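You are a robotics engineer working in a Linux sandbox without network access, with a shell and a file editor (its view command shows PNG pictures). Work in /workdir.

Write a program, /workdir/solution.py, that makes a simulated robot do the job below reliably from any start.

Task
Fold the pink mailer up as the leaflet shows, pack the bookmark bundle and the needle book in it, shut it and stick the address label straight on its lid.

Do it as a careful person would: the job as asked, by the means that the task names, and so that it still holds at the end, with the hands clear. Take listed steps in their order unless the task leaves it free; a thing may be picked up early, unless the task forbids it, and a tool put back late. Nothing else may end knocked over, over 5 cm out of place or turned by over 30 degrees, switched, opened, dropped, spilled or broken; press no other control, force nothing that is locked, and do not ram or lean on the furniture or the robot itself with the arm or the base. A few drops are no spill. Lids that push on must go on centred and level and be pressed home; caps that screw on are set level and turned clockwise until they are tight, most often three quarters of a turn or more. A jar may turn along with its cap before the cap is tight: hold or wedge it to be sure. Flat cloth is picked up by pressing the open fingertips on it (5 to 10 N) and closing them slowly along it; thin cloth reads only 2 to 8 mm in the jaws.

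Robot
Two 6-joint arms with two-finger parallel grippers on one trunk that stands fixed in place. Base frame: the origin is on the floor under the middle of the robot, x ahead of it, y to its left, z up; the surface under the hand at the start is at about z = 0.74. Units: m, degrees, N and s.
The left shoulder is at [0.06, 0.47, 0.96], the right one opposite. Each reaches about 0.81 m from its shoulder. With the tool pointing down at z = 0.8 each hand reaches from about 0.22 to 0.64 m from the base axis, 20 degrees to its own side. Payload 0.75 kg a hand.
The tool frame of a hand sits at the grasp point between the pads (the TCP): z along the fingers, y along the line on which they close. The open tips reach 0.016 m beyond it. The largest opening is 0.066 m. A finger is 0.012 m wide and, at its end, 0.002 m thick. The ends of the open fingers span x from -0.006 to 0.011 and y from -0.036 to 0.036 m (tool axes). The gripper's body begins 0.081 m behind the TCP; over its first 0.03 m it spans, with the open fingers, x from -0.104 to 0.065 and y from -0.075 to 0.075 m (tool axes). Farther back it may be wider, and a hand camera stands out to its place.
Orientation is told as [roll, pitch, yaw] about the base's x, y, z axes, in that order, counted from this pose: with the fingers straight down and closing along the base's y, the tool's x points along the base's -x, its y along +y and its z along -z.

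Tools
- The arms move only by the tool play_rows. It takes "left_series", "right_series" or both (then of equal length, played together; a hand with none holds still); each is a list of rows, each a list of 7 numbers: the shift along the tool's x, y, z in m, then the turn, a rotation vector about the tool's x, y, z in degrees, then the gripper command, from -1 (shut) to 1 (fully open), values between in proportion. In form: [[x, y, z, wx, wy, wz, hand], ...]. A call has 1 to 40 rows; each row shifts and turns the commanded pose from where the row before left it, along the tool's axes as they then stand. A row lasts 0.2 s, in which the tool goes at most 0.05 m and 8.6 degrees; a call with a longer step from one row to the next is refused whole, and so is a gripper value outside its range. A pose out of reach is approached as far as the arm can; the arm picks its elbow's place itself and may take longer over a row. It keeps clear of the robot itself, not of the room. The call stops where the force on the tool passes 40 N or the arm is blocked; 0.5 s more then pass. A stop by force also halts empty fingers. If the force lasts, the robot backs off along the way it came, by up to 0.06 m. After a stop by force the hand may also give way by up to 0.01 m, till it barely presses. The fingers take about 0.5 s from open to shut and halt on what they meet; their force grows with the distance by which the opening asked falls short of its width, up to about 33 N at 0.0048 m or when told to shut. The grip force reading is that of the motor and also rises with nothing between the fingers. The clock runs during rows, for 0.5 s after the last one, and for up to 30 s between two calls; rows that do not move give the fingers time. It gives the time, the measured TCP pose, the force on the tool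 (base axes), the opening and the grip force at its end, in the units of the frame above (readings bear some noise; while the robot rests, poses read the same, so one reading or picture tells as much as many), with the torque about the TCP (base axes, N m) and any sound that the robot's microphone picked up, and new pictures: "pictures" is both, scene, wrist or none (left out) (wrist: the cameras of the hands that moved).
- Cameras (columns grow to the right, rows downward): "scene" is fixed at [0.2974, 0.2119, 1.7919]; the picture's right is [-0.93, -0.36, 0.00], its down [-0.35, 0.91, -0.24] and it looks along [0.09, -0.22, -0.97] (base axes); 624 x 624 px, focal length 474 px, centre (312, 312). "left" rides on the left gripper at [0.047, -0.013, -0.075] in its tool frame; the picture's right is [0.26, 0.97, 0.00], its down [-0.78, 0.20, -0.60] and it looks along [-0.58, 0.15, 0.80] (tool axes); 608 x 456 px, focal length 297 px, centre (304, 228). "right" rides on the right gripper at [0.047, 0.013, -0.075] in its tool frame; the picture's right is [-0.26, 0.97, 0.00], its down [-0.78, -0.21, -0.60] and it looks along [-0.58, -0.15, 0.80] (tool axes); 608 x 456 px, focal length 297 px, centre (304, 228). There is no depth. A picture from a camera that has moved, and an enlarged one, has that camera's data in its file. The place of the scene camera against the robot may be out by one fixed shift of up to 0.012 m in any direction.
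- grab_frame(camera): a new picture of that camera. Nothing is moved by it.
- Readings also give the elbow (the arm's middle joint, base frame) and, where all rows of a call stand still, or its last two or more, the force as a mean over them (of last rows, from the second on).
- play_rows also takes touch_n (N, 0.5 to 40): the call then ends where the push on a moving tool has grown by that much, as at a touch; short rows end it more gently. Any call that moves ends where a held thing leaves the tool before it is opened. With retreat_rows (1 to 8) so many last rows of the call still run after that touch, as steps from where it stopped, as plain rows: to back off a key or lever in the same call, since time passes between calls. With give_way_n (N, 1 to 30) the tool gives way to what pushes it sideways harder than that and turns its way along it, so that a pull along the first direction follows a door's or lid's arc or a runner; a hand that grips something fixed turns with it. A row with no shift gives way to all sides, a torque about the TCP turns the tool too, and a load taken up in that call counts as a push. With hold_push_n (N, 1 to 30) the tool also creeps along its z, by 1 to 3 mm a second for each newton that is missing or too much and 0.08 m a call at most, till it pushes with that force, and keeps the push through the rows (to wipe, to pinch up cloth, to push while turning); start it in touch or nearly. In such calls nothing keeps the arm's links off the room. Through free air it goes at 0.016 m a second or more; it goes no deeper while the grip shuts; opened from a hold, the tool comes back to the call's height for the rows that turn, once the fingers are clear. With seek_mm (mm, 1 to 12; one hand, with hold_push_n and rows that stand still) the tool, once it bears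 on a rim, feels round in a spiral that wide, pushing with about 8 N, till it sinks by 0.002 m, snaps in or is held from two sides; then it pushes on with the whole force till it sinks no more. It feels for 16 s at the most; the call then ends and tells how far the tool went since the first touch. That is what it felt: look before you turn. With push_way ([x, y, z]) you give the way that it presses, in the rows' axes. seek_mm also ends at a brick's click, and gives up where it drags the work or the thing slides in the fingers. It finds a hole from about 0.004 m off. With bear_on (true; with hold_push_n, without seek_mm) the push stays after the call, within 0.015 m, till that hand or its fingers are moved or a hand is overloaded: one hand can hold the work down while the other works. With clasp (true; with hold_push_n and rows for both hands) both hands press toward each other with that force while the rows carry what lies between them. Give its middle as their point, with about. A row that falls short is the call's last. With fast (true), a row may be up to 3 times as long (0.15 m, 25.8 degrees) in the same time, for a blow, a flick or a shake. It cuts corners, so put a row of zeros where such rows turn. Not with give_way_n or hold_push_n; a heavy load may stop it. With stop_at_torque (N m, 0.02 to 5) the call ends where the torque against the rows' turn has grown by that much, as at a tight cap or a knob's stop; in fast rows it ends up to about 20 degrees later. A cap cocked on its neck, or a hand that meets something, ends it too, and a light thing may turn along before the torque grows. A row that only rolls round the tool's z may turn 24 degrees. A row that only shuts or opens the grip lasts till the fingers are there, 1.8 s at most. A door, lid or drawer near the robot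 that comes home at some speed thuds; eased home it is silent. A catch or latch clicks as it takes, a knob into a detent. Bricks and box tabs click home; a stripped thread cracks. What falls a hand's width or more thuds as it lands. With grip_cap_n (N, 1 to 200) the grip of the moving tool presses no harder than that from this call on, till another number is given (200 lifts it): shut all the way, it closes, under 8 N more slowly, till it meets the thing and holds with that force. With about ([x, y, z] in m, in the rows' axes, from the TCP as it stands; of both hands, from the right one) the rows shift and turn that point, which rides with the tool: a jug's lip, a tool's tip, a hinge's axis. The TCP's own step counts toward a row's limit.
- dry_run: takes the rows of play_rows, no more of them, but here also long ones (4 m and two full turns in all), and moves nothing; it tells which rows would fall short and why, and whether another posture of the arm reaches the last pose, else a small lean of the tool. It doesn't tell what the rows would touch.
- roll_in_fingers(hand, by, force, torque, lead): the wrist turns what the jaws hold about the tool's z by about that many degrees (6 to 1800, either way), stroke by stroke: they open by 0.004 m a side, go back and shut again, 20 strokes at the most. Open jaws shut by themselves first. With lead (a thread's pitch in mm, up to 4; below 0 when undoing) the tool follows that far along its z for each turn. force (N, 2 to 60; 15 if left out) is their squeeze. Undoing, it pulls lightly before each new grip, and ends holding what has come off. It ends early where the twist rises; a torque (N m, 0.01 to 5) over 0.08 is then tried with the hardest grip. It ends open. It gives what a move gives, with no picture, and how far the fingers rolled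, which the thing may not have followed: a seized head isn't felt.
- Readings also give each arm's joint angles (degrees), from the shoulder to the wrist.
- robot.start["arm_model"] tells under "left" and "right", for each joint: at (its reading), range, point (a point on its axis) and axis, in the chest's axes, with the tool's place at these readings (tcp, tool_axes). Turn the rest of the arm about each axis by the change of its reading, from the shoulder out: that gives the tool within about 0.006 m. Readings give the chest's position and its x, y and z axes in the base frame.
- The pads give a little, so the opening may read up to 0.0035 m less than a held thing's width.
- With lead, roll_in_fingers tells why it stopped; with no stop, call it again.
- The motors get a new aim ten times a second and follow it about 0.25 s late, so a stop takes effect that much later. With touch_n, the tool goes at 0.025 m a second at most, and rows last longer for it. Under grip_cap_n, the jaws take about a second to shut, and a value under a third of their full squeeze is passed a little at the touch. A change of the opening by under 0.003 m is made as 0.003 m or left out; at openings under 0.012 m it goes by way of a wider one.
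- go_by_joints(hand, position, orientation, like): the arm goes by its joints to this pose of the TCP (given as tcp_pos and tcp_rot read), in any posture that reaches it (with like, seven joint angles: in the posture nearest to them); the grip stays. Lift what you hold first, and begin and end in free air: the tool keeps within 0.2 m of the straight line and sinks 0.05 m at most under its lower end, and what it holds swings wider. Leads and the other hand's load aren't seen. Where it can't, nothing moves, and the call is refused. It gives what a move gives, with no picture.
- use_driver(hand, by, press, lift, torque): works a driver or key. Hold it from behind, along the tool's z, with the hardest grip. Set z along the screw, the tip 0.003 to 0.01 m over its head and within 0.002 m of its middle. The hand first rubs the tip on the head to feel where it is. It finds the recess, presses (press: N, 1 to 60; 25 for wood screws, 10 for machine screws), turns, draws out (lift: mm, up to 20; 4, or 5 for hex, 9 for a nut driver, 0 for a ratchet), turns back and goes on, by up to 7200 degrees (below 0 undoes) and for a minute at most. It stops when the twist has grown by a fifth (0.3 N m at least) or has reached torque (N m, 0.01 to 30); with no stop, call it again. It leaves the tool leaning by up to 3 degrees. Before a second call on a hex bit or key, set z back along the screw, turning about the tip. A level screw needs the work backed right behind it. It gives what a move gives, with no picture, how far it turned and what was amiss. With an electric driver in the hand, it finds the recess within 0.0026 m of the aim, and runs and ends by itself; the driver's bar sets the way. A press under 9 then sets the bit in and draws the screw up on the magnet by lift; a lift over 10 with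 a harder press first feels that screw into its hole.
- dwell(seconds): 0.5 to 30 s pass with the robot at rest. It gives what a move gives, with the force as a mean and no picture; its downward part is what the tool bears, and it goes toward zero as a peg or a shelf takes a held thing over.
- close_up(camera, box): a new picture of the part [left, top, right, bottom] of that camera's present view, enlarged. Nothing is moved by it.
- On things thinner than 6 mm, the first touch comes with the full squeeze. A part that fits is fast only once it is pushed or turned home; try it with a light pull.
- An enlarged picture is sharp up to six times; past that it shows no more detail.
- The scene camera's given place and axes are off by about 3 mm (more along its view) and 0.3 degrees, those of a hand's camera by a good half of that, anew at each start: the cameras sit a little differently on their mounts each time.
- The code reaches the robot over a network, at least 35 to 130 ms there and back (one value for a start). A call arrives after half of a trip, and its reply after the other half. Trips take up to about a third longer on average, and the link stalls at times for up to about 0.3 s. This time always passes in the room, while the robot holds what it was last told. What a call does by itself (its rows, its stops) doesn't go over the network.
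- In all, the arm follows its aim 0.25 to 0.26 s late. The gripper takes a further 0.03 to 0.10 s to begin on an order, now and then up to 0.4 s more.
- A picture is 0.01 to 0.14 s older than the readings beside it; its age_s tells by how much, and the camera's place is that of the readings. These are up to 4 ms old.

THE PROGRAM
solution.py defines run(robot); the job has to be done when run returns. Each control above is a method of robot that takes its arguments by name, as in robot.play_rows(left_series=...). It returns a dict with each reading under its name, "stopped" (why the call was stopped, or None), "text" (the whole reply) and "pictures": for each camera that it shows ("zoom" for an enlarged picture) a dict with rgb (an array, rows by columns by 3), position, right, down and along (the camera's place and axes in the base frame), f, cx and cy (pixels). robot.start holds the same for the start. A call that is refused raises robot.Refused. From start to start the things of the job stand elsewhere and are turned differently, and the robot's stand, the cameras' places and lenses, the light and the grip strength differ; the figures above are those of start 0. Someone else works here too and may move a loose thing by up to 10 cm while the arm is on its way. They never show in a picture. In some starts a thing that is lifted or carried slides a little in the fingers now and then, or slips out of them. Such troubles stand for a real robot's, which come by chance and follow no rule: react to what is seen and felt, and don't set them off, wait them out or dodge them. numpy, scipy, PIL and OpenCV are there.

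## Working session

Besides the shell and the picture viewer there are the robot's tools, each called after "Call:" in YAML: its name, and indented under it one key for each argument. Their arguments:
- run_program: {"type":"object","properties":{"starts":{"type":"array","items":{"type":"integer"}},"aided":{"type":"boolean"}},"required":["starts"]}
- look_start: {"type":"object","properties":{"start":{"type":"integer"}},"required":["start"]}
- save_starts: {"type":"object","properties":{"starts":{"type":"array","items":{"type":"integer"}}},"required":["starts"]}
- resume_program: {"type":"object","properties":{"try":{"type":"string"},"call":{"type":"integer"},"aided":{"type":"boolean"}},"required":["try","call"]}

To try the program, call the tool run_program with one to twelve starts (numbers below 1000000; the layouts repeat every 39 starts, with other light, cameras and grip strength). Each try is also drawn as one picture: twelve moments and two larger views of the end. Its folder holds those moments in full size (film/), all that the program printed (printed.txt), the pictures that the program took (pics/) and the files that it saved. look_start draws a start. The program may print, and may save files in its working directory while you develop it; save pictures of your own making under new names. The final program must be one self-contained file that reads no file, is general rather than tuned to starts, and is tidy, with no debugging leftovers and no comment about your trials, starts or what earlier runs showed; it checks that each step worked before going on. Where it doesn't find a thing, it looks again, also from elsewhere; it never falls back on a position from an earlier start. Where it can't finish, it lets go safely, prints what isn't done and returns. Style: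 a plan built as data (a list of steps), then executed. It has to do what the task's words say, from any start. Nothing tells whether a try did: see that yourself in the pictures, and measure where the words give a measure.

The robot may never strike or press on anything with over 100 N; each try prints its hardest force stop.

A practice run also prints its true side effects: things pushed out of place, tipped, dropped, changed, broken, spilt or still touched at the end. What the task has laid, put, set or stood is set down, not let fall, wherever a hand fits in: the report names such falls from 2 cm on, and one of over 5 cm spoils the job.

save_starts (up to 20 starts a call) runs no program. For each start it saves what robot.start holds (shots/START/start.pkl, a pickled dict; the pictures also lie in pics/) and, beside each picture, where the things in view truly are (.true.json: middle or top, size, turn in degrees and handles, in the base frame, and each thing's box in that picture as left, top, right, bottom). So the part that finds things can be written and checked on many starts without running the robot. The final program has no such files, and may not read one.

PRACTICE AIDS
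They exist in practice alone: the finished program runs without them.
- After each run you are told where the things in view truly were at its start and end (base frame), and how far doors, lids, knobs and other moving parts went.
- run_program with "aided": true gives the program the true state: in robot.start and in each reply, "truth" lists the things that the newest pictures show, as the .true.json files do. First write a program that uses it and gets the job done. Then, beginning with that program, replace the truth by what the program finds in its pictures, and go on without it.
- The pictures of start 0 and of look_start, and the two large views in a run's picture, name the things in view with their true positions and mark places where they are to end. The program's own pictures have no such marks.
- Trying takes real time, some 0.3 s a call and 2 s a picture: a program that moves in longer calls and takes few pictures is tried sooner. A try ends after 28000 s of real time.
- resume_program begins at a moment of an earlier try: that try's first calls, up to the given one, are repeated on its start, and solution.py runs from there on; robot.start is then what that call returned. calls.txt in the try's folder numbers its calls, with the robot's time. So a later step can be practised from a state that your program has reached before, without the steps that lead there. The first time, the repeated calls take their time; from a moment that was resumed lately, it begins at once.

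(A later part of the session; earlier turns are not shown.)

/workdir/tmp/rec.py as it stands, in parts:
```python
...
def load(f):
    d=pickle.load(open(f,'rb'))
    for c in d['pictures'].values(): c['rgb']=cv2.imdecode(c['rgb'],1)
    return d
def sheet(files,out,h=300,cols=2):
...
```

```bash
cd /workdir; cat src/h_pack.py; cat tmp/vt.py tmp/v4.py tmp/v5.py tmp/v1.py
```

```text
## Packing and shutting
Load=namedtuple('Load','name grip origin')  # grip: the pose of the fingertips in the thing's frame
def item_grip(tilt): return shift(0,0,-4)@Ry(tilt)@hand((0,0,0),-EZ,EY,EX)
def way_in(M,name,grip,turn):
    """The way of a hand that brings a thing over the left wall and down into the mailer."""
    floor=ITEMS[name].floor; spots=[(-165,-43,91),(-40,-38,87),(0,-14,83),(0,-3,floor+38),(0,2,floor+13)]
    return [M@shift(*spot)@Rx(6)@Rz(turn)@grip for spot in spots]
def set_out(rig):
    """Leaves the mailer where it can be packed, shut and labelled, with both hands off it."""
    M=np.eye(4); work=[('left',way_in(M,'needle book',item_grip(0),180)[1:]),('left',shut_poses(M,rig.folds)[::3])]
    make_room(rig,[*work,('right',lay_way(M,corner_grip(0,1)))],'right')
    for h in HANDS: park(rig,h)
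def is_set_out(rig):
    look(rig,'lid'); return not any(arm.holds for arm in rig.arm.values())
def pack(rig,name):
    """Takes a thing by its long sides and sets it down in the mailer."""
    h='left'; arm=rig.arm[h]; size=ITEMS[name].size; opening=min(66,size[1]+16); park(rig,h); look(rig,'lid'); item=find_item(rig,name)
    card=cKDTree(at(rig.mailer,card_points(rig.folds)))
    def rate(option):
        grip=item_grip(option[0]); T=item@Rz(option[1])@grip
        return min(ease(rig,h,[up(T,95),T],card,'tray')[0],ease(rig,h,way_in(rig.mailer,name,grip,option[2]))[0])
    _,(tilt,turn,turn_in)=first_good([(tilt,turn,turn_in) for tilt in(0,12,-12,24,-24) for turn in(0,180) for turn_in in(180,0)],rate)
    grip=item_grip(tilt); item=item@Rz(turn); travel(rig,h,up(item@grip,60),ease(rig,h,[up(item@grip,95),item@grip])[1],opening,[up(item@grip,35)]); rig.settle(h)
    item=check_item(rig,name,item); T=item@grip; rig.move(h,up(T,20),free=True); rig.move(h,T,speed=30)
    if arm.lag()[2]<-5: raise Trouble(f'a finger came down on something beside the {name}')
    pinch(rig,h,size[1]-1,name,slack=3.5,wait=1,grip_cap_n=25); arm.carries=Load(name,grip,item)
    rig.move(h,up(T,95),speed=80); check_grip(rig,h); look(rig,'lid'); way=way_in(rig.mailer,name,grip,turn_in)
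    rig.move(h,Swing(arm.solve(way[0],bend=ease(rig,h,way)[1])),free=True); check_grip(rig,h); look(rig)
    way=way_in(rig.mailer,name,grip_now(rig,h),turn_in); rig.move(h,*way[1:3],speed=80,free=True); check_grip(rig,h); rig.move(h,*way[3:],speed=40)
    if arm.lag()[2]<-8: raise Trouble(f'the {name} does not go down into the mailer')
    arm.carries=None; unpinch(rig,h,size[1]+5,*[moved(way[4],rig.mailer,*d) for d in((0,-4,20),(0,-22,80-ITEMS[name].floor))],speed=40)
def check_grip(rig,h):
    arm=rig.arm[h]
    if abs(arm.opening-arm.held_width)>4:
        name=arm.carries.name; arm.carries=None; unpinch(rig,h,66); raise Trouble(f'the {name} slipped out of the fingers')
def put_back(rig,h):
    """Sets a carried thing down where it was taken."""
    arm=rig.arm[h]; load=arm.carries; T=load.origin@load.grip; here=arm.goal()
    rig.move(h,up(here,max(0,TABLE+95-here[2,3]))); travel(rig,h,up(T,95),then=[up(T,30)]); rig.move(h,up(T,2),speed=30)
    arm.carries=None; unpinch(rig,h,66,up(T,70))
def on_lid(lid,tuck,name,d):
    """The point on the outside of the lid or its tuck flap that lies d beyond the crease between them."""
    return at(folded(name,{'back':90,'lid':lid,'tuck':tuck}),(2,209.9+d,0))
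def lid_touch(M,point,slope,offset):
    R=Rx(slope)[:3,:3]; return posed(M,-1,point+5.8*sind(25)*R[:,2],R@lean(25,0),R@EY,-EX,offset)
def straddle(M,lid,tuck,slope=None,width=58):
    """One fingertip lies on the tuck flap; the other one on the lid, unless a slope of the hand is given."""
    point=on_lid(lid,tuck,'tuck',38); span=on_lid(lid,tuck,'lid',-34)-point
    if slope is None: slope,width=atan2d(span[2],span[1]),np.linalg.norm(span)
    return To(lid_touch(M,point,slope,-width/2),width,(0,0,-np.interp(lid,[0,50,70],[5,8,12])))
SHUT_KEYS=[(-15,88,0),(0,90,-6),(12,90,-12),(25,91),(35,95),(45,102),(52,109),(57,113),(63,113),(69,112)]
PUSH_HOME=[(74,50,30,14),(80,56,18,17),(86,58,8,19),(91,58,3,18)]  # the lid's angle, the opening, the slope, the push
def shut_keys(folds):
    """The keys that are still to go from where the lid and its tuck flap stand."""
    lid,tuck=folds['lid'],folds['tuck']; slope=[np.interp(lid,[-15,12],[0,-12])]*int(lid<18)
    return [(lid,tuck,*slope),(lid+3,tuck+12,*slope)]+[key for key in SHUT_KEYS if key[0]>lid+6]
def shut_poses(M,folds):
    poses=[straddle(M,*key).pose for key in shut_keys(folds)]; return [moved(poses[0],M,0,12,22),*poses]
def shut(rig):
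    """Draws the lid down by its tuck flap, steers the flap behind the front wall and pushes the lid home."""
    h='left'; arm=rig.arm[h]
    park(rig,'right'); look(rig,'lid','tuck'); approach(rig,h,shut_poses(rig.mailer,rig.folds),58,'lid','tuck')
    rig.move(h,*shut_poses(rig.mailer,rig.folds)[:2],free=True)
    for key in shut_keys(rig.folds)[1:]:
        rig.folds.update(lid=key[0],tuck=key[1]); rig.move(h,straddle(rig.mailer,*key),speed=30,turn=20); dev('lid',key[:2],angles=('lid','tuck'),force=h,when=key[0] in(0,35,57,69))
    for lid,width,slope,push in PUSH_HOME:
        rig.folds.update(lid=lid,tuck=180-lid); T=lid_touch(rig.mailer,on_lid(lid,0,'lid',-31),slope,width/2)
        rig.move(h,To(T,width,-push*(rig.mailer@Rx(lid/2-45))[:3,2]),speed=25,wait=1); dev('home',lid,angles=('lid','tuck'),force=h)
        if arm.lag()[2]<-10: break
    rig.move(h,Push(0),up(arm.goal(),70))
def is_shut(rig):
    look(rig,'lid','tuck',slack=2); return rig.folds['lid']>86
## The label
LABEL_SPOT=shift(20,2,60)  # where the leaflet shows it
HINGE=-11.5  # the line about which the label's free edge bends up
def corner_grip(swing,flip):
    """The pads lie on the faces of the label's right front corner."""
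    R=Rz(swing)[:3,:3]; return hand((30,-22,0),R@EY,EZ,flip*R@EX)
def tilted(pitch,y=HINGE): return shift(0,y,0)@Rx(-pitch)@shift(0,-y,0)
def peel_way(label,grip,pitch):
    """The lower pad, sloping by pitch, rises under the free edge and bends it up against the upper pad."""
    def under(bend,width,z=0): return To(label@shift(0,23.5*(cosd(pitch)-cosd(bend)),23.5*(sind(bend)-sind(pitch))+z)@tilted(pitch)@shift(0,0,width/2)@grip,width)
    start=under(0,50,-7)
    return [To(back(start.pose,30),50),start]+[under(share*pitch,width) for share,width in((0,50),(.25,40),(.5,28),(.75,16),(1,6),(1,0))]
def lay_way(M,grip,pitch=40):
    """The label comes down on its far edge, and then lies down flat up to the corner that is held."""
    return [M@LABEL_SPOT@shift(0,0,z)@tilted(pitch,y)@grip for z,y in((45,35),(20,35),(0,35),(0,HINGE))]
def peel_label(rig):
    h='right'; arm=rig.arm[h]
    for x in HANDS: park(rig,x)
    look(rig); label=find_label(rig)
    def poses(grip,pitch): way=peel_way(label,grip,pitch); return [way[0].pose,way[1].pose,way[-1].pose,up(way[-1].pose,85)]
    def rate(option):
        grip=corner_grip(*option[:2]); return min(ease(rig,h,poses(grip,option[2]),touch='feeder')[0],ease(rig,h,lay_way(rig.mailer,grip))[0])
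    rating,(swing,flip,pitch)=first_good([(swing,flip,pitch) for pitch in(50,55,45,60,40,65,35) for swing in(0,-20,20,40) for flip in(1,-1)],rate)
    dev('label plan',round(rating),swing,flip,pitch)
    grip=corner_grip(swing,flip); start=poses(grip,pitch)[0]; travel(rig,h,up(start,15),ease(rig,h,poses(grip,pitch),touch='feeder')[1],50,[start]); rig.settle(h)
    label=check_label(rig,label); way=peel_way(label,grip,pitch); rig.move(h,*way[:2],speed=30,free=True); rig.move(h,*way[2:],Grip(0,4),speed=20)
    dev('label pinch',round(arm.opening,1)); arm.carries=Load('label',grip,label); rig.move(h,up(way[-1].pose,20),speed=30); rig.move(h,up(way[-1].pose,85))
def lay_label(rig):
    """Lays the label on the lid. Its glue clings to the lower finger, so the other hand pins it while that one slides out."""
    h='right'; arm=rig.arm[h]; look(rig); way=lay_way(rig.mailer,arm.carries.grip)
    travel(rig,h,way[0],ease(rig,h,way)[1],then=way[1:2]); rig.settle(h); look(rig)
    way=lay_way(rig.mailer,label_grip_now(rig)); rig.move(h,way[1],free=True); rig.move(h,*way[2:],speed=20,wait=2)
    spot=rig.mailer@LABEL_SPOT; busy=cKDTree(arm_points(h,arm.q+arm.offset,12))
    pins=[stand(spot,-1,(8,7,0),tilt,azimuth,roll) for roll in(90,-90,0) for tilt in(35,44,28,50) for azimuth in(15,35,0)]
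    rating,P=first_good(pins,lambda T:ease(rig,'left',[up(T,40),T],busy,width=0)[0]); dev('pin',round(rating))
    travel(rig,'left',up(P,40),ease(rig,'left',[up(P,40),P])[1],0,[up(P,10)]); rig.move('left',P,Push(15),speed=20); rig.arm['left'].holds='label'
    T=way[-1]@shift(0,6*np.sign(way[-1][2,1]),0); rig.move(h,To(T,12),Grip(12,2),speed=20); arm.carries=None
    for d in(6,12,20,35): rig.move(h,moved(T,spot,0,-d,0),speed=20,wait=2)
    rig.move(h,up(arm.goal(),40)); park(rig,h); let_go(rig,'left')
def rub_label(rig):
    """Presses the label down all over, from its middle outward."""
    h='left'; points=[(0,0),(-30,0),(-30,23),(0,23),(30,23),(30,0),(30,-23),(0,-23),(-30,-23)]
    def dabs(tilt,azimuth): return [stand(rig.mailer@LABEL_SPOT,-1,(x,y,0),tilt,azimuth,90) for x,y in points]
    _,leaning=first_good([(tilt,azimuth) for tilt in(20,28,10) for azimuth in(5,-30,35)],lambda leaning:ease(rig,h,dabs(*leaning))[0])
    approach(rig,h,[up(T,25) for T in dabs(*leaning)],0)
    for T in dabs(*leaning): rig.move(h,up(T,12),T,Push(9),Grip(0,2),Push(0),up(T,12),speed=50)
    rig.move(h,up(rig.arm[h].goal(),50))
def stand_clear(rig):
    for h in HANDS: park(rig,h)
def is_clear(rig): return all(np.linalg.norm(arm.tip()[:3,3]-rig.mailer[:3,3])>200 for arm in rig.arm.values())
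import sys,os; os.environ['OMP_NUM_THREADS']=os.environ['OPENBLAS_NUM_THREADS']='1'; sys.path.insert(0,'/workdir/tmp'); from rec import load
import glob,pickle,numpy as np,subprocess,time,cv2
cv2.setNumThreads(1); np.set_printoptions(suppress=True,linewidth=170,precision=1)
subprocess.run(['python3','/workdir/build.py','out=/workdir/tmp/vt_solution.py']+([] if os.path.exists('/workdir/src/ea_find.py') else ['truth']))
G={}; exec(compile(open('/workdir/tmp/vt_solution.py').read(),'/workdir/tmp/vt_solution.py','exec'),G); globals().update({k:v for k,v in G.items() if k[0]!='_'})
def rec(f):
    d=load(f); rig=restore(None,d); rig.scene['rgb']=np.zeros((624,624,3),'u1'); return rig,d
def views_of(rig,d): return [scene_view(rig,c) if n=='scene' else hand_view(rig.arm[n],c) for n,c in d['pictures'].items()]
def tstate(rig):
    """true pose (refined from the panels' middles) and angles"""
    t=rig.fresh; f=true_folds(t)
    if 'pink mailer' not in t: return None,f
    M=true_mailer(t)
    for a,b in(('left outer wall','right outer wall'),('left front ear','right front ear')):
        a,b=t.get('pink mailer '+a),t.get('pink mailer '+b)
        if a and b and abs(a['now']-b['now'])<1:
            v=np.subtract(b['centre'],a['centre']); return on_table(M[0,3],M[1,3],(yaw_of(M)+2*atan2d(v[1],v[0]))/3),f
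    return M,f
def draw(views,d,fit,h=456):
    out=[]; frames=panel_frames(fit.mailer,fit.folds)
    for v,c,T in zip(views,d['pictures'].values(),fit.cameras):
        im=(c['rgb'][...,::-1]*.7).astype('u1').copy(); seen,P,W,O=visible_edges(frames,T[:3,3]); u,s=v.project(P,T); m=match(v,T,frames,1)
        for p in u[(s>0)&(np.abs(u).max(1)<1e4)]: cv2.circle(im,tuple(p.round().astype(int).tolist()),1,(255,255,0),-1)
        for p,ok,g in zip(v.pixels,m.near&(np.abs(m.miss)<2),v.on_mat&(v.gaps<4)): cv2.circle(im,tuple(p.round().astype(int).tolist()),1,(0,255,255) if ok else (0,0,255) if g else (255,0,0),-1)
        out.append(cv2.resize(im,None,fx=h/im.shape[0],fy=h/im.shape[0],interpolation=cv2.INTER_AREA))
    out=np.hstack(out); return np.pad(out,((0,0),(0,max(0,4*h-out.shape[1])),(0,0)))[:,:4*h]
def scene_cal(run):
    f=f'/workdir/tmp/cal_{run}.pkl'
    if not os.path.exists(f):
        rig,d=rec(glob.glob(f'/workdir/runs/{run}/rec_*_things.pkl')[0]); v=View(d['pictures']['scene'],rig.scene_pose,(8,.4))
        fit=fit_mailer([v],rig.mailer,rig.folds,[.01]*19,25); pickle.dump(fit.cameras[0],open(f,'wb')); print(run,'cal',(inv(rig.scene_pose)@fit.cameras[0])[:3,3],round(fit.explained),round(fit.stray))
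    return pickle.load(open(f,'rb'))
def pivot_of(rig): return sum(90*SIDE[h] for h,a in rig.arm.items() if a.holds=='wall')
def runs_(pat='07[59]'): return [os.path.basename(x) for x in sorted(glob.glob(f'/workdir/runs/{pat}_*'))]
from vt import *
from multiprocessing import Pool
def one(f):
    run=f.split('/')[-2]; rig,d=rec(f); rig.scene_pose=scene_cal(run); t=time.time(); V=views_of(rig,d)
    fit=see_mailer(V,rig.mailer,rig.folds,d['names'],d['slack'],pivot_of(rig)); M,tf=tstate(rig); D=None
    if M is not None: D=inv(M)@fit.mailer; D=np.array([D[0,3],D[1,3],yaw_of(D)])
    sg=np.sqrt(np.diag(fit.covariance))
    return dict(run=run,n=rig.n,step=rig.step,D=D,names=d['names'],fit=fit.folds,true=tf,exp=dict(rig.folds),ex=fit.explained,st=fit.stray,t=time.time()-t,sg=sg[1:4],sa=dict(zip(NAMED[1:],sg[4:])))
if __name__=='__main__':
    R=runs_(); [scene_cal(r) for r in R]; fs=sum([sorted(glob.glob(f'/workdir/runs/{r}/rec_*_look.pkl')) for r in R],[])[::int(sys.argv[1])]
    with Pool(2) as p: O=p.map(one,fs,8)
    pickle.dump(O,open('v4.pkl','wb'))
import pickle,numpy as np,collections,sys
np.set_printoptions(suppress=True,linewidth=170,precision=1)
O=pickle.load(open('/workdir/tmp/v4.pkl','rb')); D=np.array([o['D'] for o in O if o['D'] is not None])
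print(len(O),'time',np.mean([o['t'] for o in O]).round(2),'pose pct',*np.percentile(np.abs(D),[50,90,99,100],axis=0),'unclean',sum(o['st']>.12*o['ex'] for o in O))
E=collections.defaultdict(list); ab=lambda n:''.join(w[0] for w in n.split()).upper() if ' ' in n else n; k=0
for o in O:
    for n in o['names']:
        if n in o['true']: E[n[2:] if n[1]==' ' else n].append(o['fit'][n]-o['true'][n])
    bad=[f"{ab(n)}={o['fit'][n]:.0f}/{o['true'][n]:.0f}(e{o['exp'][n]:.0f},s{o['sa'][n]:.0f})" for n in o['true'] if abs(o['fit'][n]-o['true'][n])>(7 if 'ear' in n else 4)*(1 if n in o['names'] else 4)]
    if bad or o['st']>.12*o['ex'] or o['ex']<300 or o['D'] is not None and (np.abs(o['D'])>[2.5,2.5,1.3]).any():
        k+=1
        if k<=int(sys.argv[1]): print(o['run'][1:].replace('_start','.'),o['n'],o['step'][:18],o['D'],round(o['ex']),round(o['st']),*bad)
print('listed',k)
for n,e in E.items(): print(n,len(e),'%.1f'%np.median(e),np.percentile(np.abs(e),[50,90,99]),end=' | ')
from vt import *
run=sys.argv[1]; S=scene_cal(run); ims=[]
for n in sys.argv[2:]:
    rig,d=rec(glob.glob(f'/workdir/runs/{run}/rec_{int(n):04d}_*')[0]); rig.scene_pose=S; t=time.time(); V=views_of(rig,d); t1=time.time()
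    fit=see_mailer(V,rig.mailer,rig.folds,d['names'],d['slack'],pivot_of(rig)); M,f=tstate(rig)
    print(n,d['names'],M is not None and diff(M,fit.mailer),round(fit.explained),round(fit.stray),'%.2f %.2f'%(t1-t,time.time()-t1),*[f'{ab(k)}={fit.folds[k]:.0f}/{v:.0f}' for k,v in f.items() if abs(fit.folds[k]-v)>3 or k in d['names']])
    ims.append(draw(V,d,fit,400))
cv2.imwrite('/workdir/tmp/sheet.png',np.vstack(ims))
```

```bash
cd /workdir; cat tmp/rec.py; ls runs/079_start12/ | grep -v look | tr '\n' ' '; ls runs/079_start10/ | grep -v -e look -e step | tr '\n' ' '
```

```text
import pickle,glob,cv2,numpy as np,sys
def load(f):
    d=pickle.load(open(f,'rb'))
    for c in d['pictures'].values(): c['rgb']=cv2.imdecode(c['rgb'],1)
    return d
def sheet(files,out,h=300,cols=2):
    rows=[]
    for f in files:
        d=load(f); ims=[]
        for n,c in d['pictures'].items():
            im=c['rgb'][...,::-1]; k=h/max(im.shape[0],im.shape[1]*.75); im=cv2.resize(im,None,fx=k,fy=k,interpolation=cv2.INTER_AREA); t=np.zeros((h,h*4//3,3),'u1'); t[:im.shape[0],:im.shape[1]]=im[:h,:h*4//3]; ims.append(t)
        while len(ims)<3: ims.append(ims[0]*0)
        r=np.hstack(ims); cv2.putText(r,f.split('rec_')[1][:-4],(4,16),0,.55,(0,255,255),2); rows.append(r)
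    while len(rows)%cols: rows.append(rows[0]*0)
    cv2.imwrite(out,np.vstack([np.hstack(rows[i:i+cols]) for i in range(0,len(rows),cols)]))
if __name__=='__main__':
    run=sys.argv[1]; fs=sum([sorted(glob.glob(f'/workdir/runs/{run}/rec_{int(n):04d}_*')) for n in sys.argv[4:]],[]); sheet(fs,'/workdir/tmp/sheet.png',int(sys.argv[2]),int(sys.argv[3]))
calls.txt film film.png log.txt pics printed.txt rec_0005_start.pkl rec_0008_cal.pkl rec_0011_cal.pkl rec_0014_cal.pkl rec_0017_cal.pkl rec_0022_things.pkl rec_0716_item.pkl rec_0721_hover.pkl rec_0735_carry.pkl rec_0741_packed.pkl rec_0748_item.pkl rec_0753_hover.pkl rec_0767_carry.pkl rec_0773_packed.pkl rec_0819_label.pkl rec_0826_labelhover.pkl rec_0833_labelheld.pkl rec_0845_labelcarry.pkl rec_0865_labelon.pkl rec_0886_labelon.pkl solution.py step00.pkl step01.pkl step02.pkl step03.pkl step04.pkl step05.pkl step06.pkl step07.pkl step08.pkl step09.pkl step10.pkl step11.pkl step12.pkl step13.pkl step14.pkl step15.pkl step16.pkl step17.pkl step18.pkl step19.pkl step20.pkl step21.pkl step22.pkl step23.pkl step24.pkl calls.txt film film.png log.txt pics printed.txt rec_0005_start.pkl rec_0008_cal.pkl rec_0011_cal.pkl rec_0014_cal.pkl rec_0017_cal.pkl rec_0022_things.pkl rec_0731_item.pkl rec_0736_hover.pkl rec_0750_carry.pkl rec_0756_packed.pkl rec_0763_item.pkl rec_0769_hover.pkl rec_0783_carry.pkl rec_0789_packed.pkl rec_0832_label.pkl rec_0839_labelhover.pkl rec_0846_labelheld.pkl rec_0857_labelcarry.pkl rec_0877_labelon.pkl rec_0899_labelon.pkl solution.py 
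```

```bash
cd /workdir; python3 tmp/rec.py 079_start12 250 2 5 22 716 721 735 741 753 767 773 819 826 833 845 865
```

```text
(no output)
```

View /workdir/tmp/sheet.png

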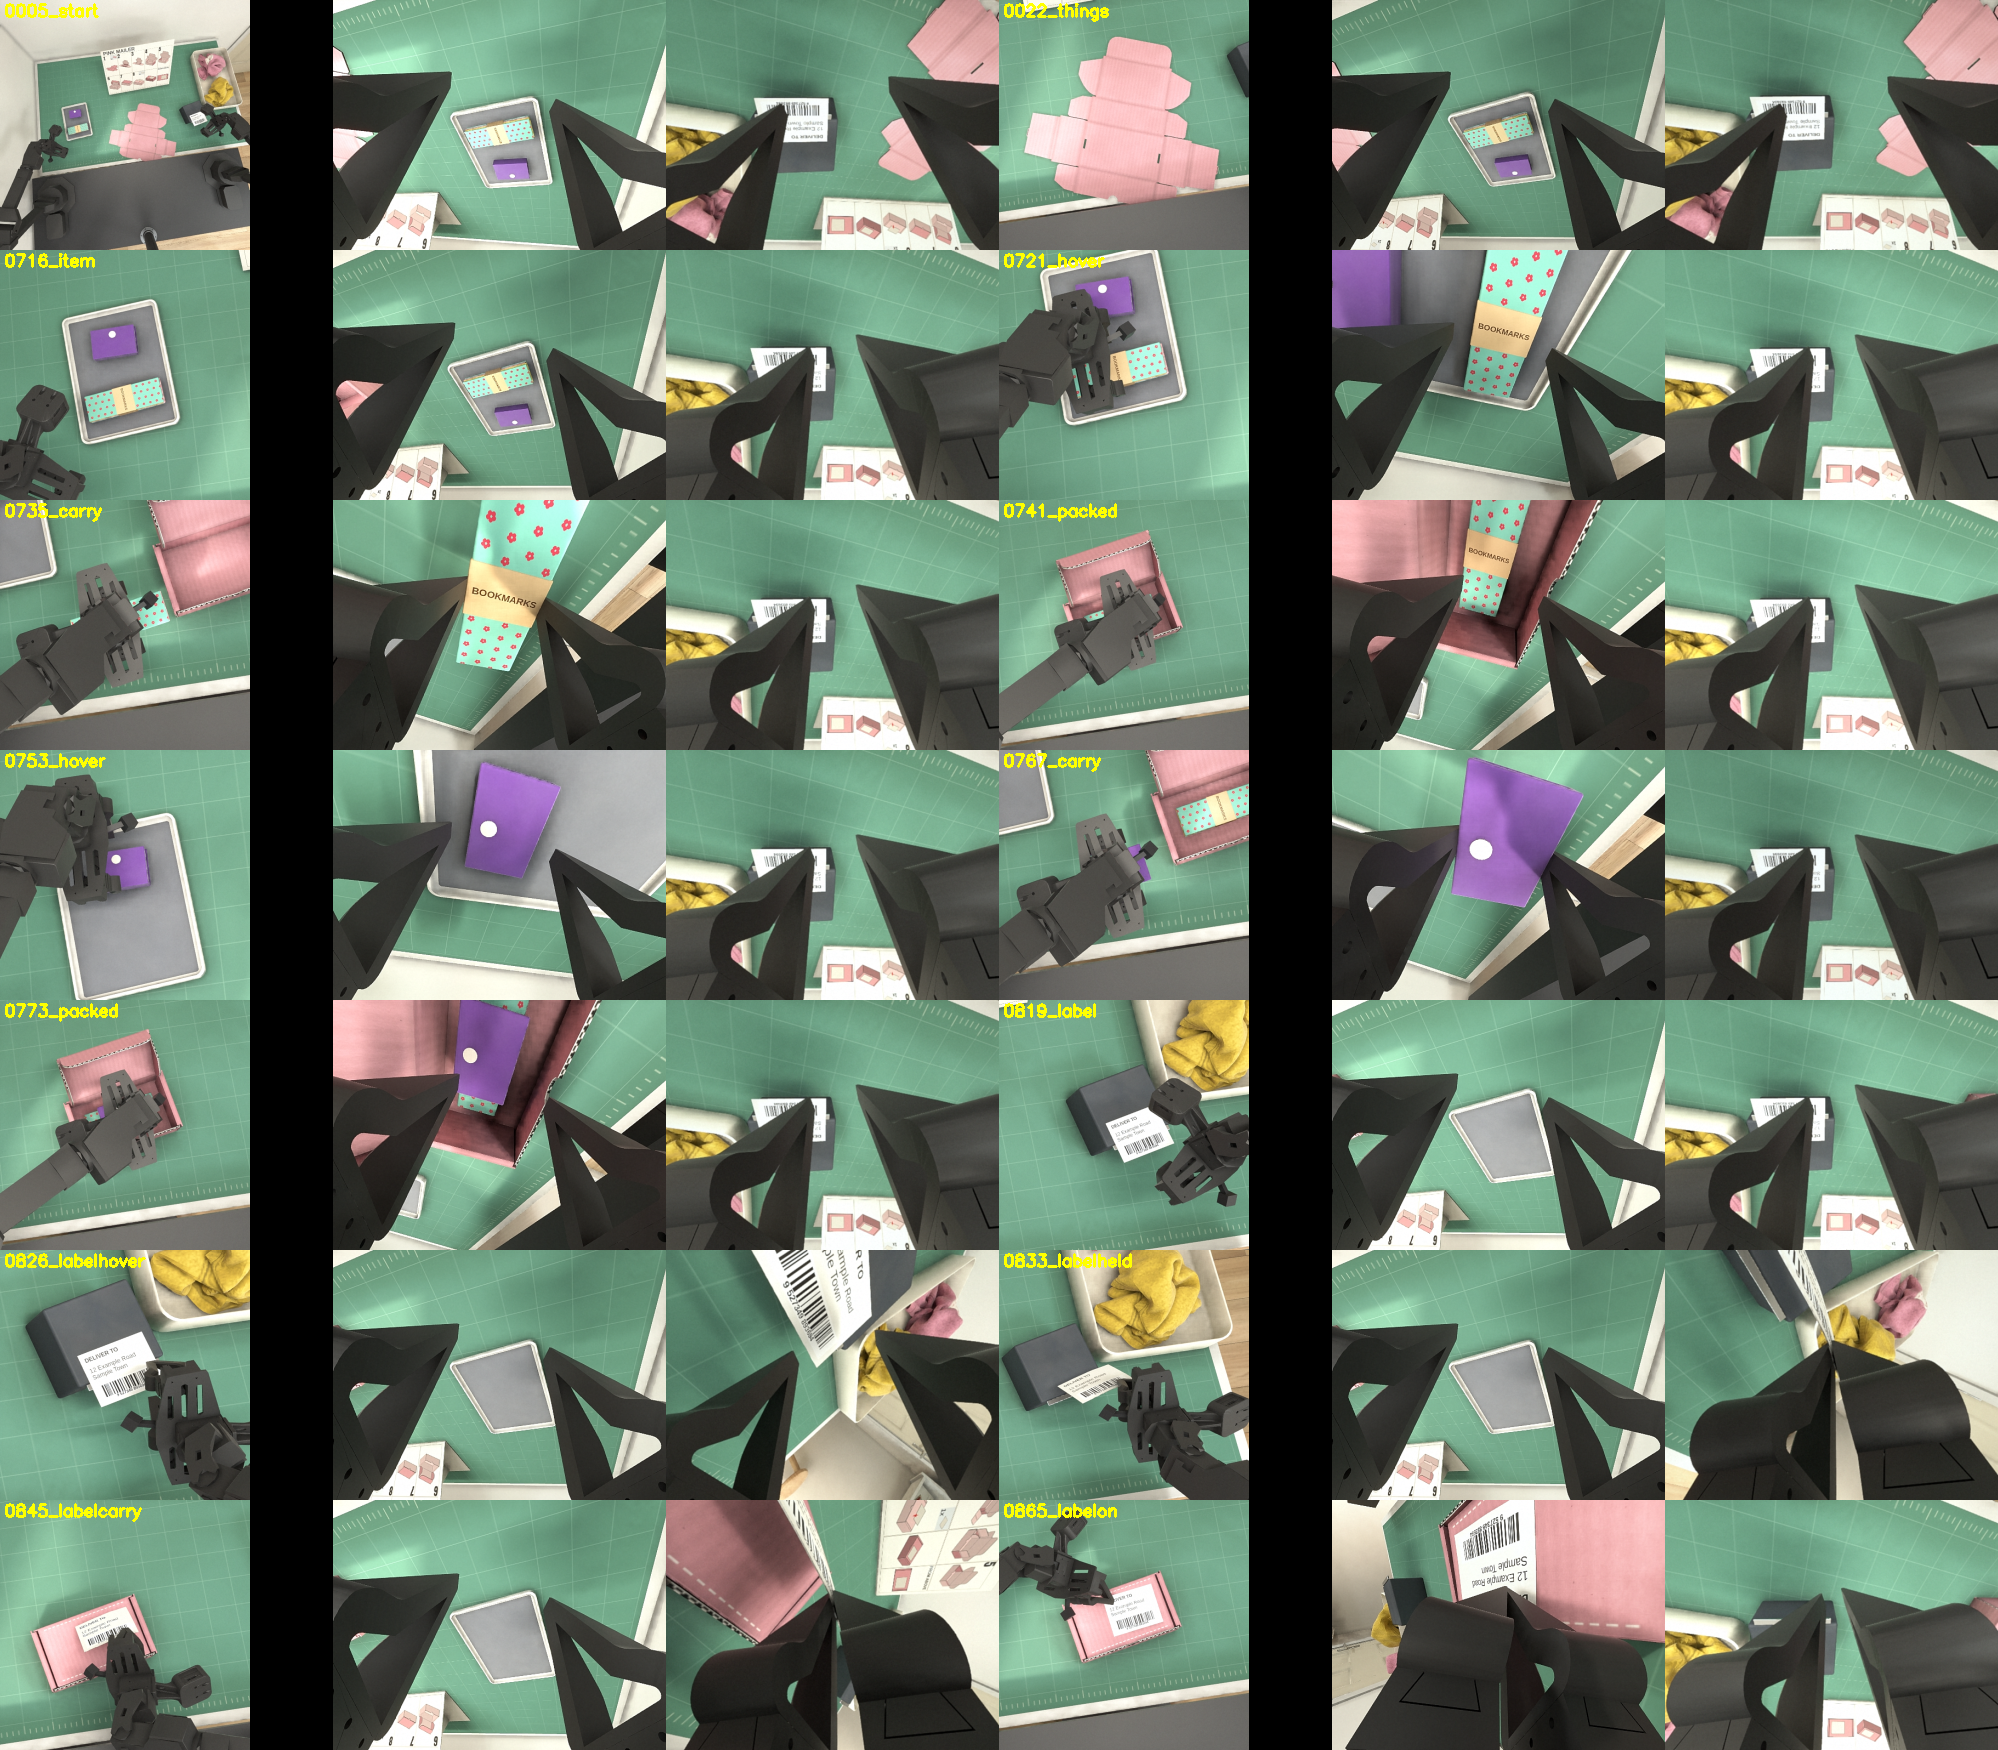

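```bash
cd /workdir; python3 - <<'E'
import pickle,numpy as np,json
for s in range(39):
    d=pickle.load(open(f'shots/{s}/start.pkl','rb')); c=d['pictures']['scene']
    print(s,(np.array(c['position'])*1000).round().astype(int),round(c['f']),c['rgb'].shape[:2],end=' | ')
E
ls shots/10 shots/10/pics; python3 - <<'E'
import sys; sys.path.insert(0,'/workdir/tmp'); from rec import *
ims=[]
for r in ('075_start10','075_start24','075_start26','079_start33','079_start36'):
    fs=glob.glob(f'/workdir/runs/{r}/rec_*_start.pkl')
    if not fs: print('no',r); continue
    a=load(fs[0])['pictures']['scene']['rgb']; b=pickle.load(open(f'/workdir/shots/{r[9:]}/start.pkl','rb'))['pictures']['scene']['rgb']
    ims.append(np.vstack([cv2.resize(x[...,::-1],(380,380),interpolation=cv2.INTER_AREA) for x in (b,a)]))
cv2.imwrite('/workdir/tmp/sheet.png',np.hstack(ims))
E
ls -d runs/075*
```

```text
0 [ 297  212 1792] 474 (624, 624) | 1 [  78 -855 1242] 646 (624, 624) | 2 [  85  -59 2124] 756 (624, 624) | 3 [ 250  -62 1785] 478 (624, 624) | 4 [ 217  -37 1825] 507 (624, 624) | 5 [ 214  223 1757] 571 (624, 624) | 6 [ 114 -112 1823] 486 (624, 624) | 7 [ 184   88 1802] 530 (624, 624) | 8 [ 107  -58 1772] 507 (624, 624) | 9 [ 118  -31 2139] 760 (624, 624) | 10 [ 122 -712 1390] 722 (624, 624) | 11 [-208  383 1573] 724 (624, 624) | 12 [ 216   72 1820] 413 (624, 624) | 13 [ 287  362 1718] 546 (624, 624) | 14 [  13    2 2089] 777 (624, 624) | 15 [ -963 -1043  2203] 857 (624, 624) | 16 [ 271 -135 1797] 607 (624, 624) | 17 [  -5 -165 2129] 838 (624, 624) | 18 [ 178  207 1816] 503 (624, 624) | 19 [  53  260 1768] 525 (624, 624) | 20 [ 182  312 1773] 510 (624, 624) | 21 [ -56  114 2098] 677 (624, 624) | 22 [ 159  396 1774] 469 (624, 624) | 23 [ -22    6 2146] 680 (624, 624) | 24 [ 358 -719 1361] 608 (624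, 624) | 25 [ 112   26 1814] 496 (624, 624) | 26 [ 335 -790 1405] 563 (624, 624) | 27 [  60 -128 2130] 735 (624, 624) | 28 [ -18  246 1809] 551 (624, 624) | 29 [ 167    5 1808] 551 (624, 624) | 30 [ 110  213 1772] 573 (624, 624) | 31 [  30  175 2138] 686 (624, 624) | 32 [ 242  412 1806] 460 (624, 624) | 33 [ 179  278 1785] 476 (624, 624) | 34 [ 144   91 1830] 562 (624, 624) | 35 [ 153   92 1838] 616 (624, 624) | 36 [  -2 -334 2027] 771 (624, 624) | 37 [ 166  256 1759] 548 (624, 624) | 38 [  77  146 1796] 466 (624, 624) | shots/10:
pics
start.pkl

shots/10/pics:
000_left.json
000_left.png
000_left.true.json
000_right.json
000_right.png
000_right.true.json
000_scene.json
000_scene.png
000_scene.true.json
no 075_start26
runs/075_start10
runs/075_start17
runs/075_start2
runs/075_start24
runs/075_start3
runs/075_start33
```

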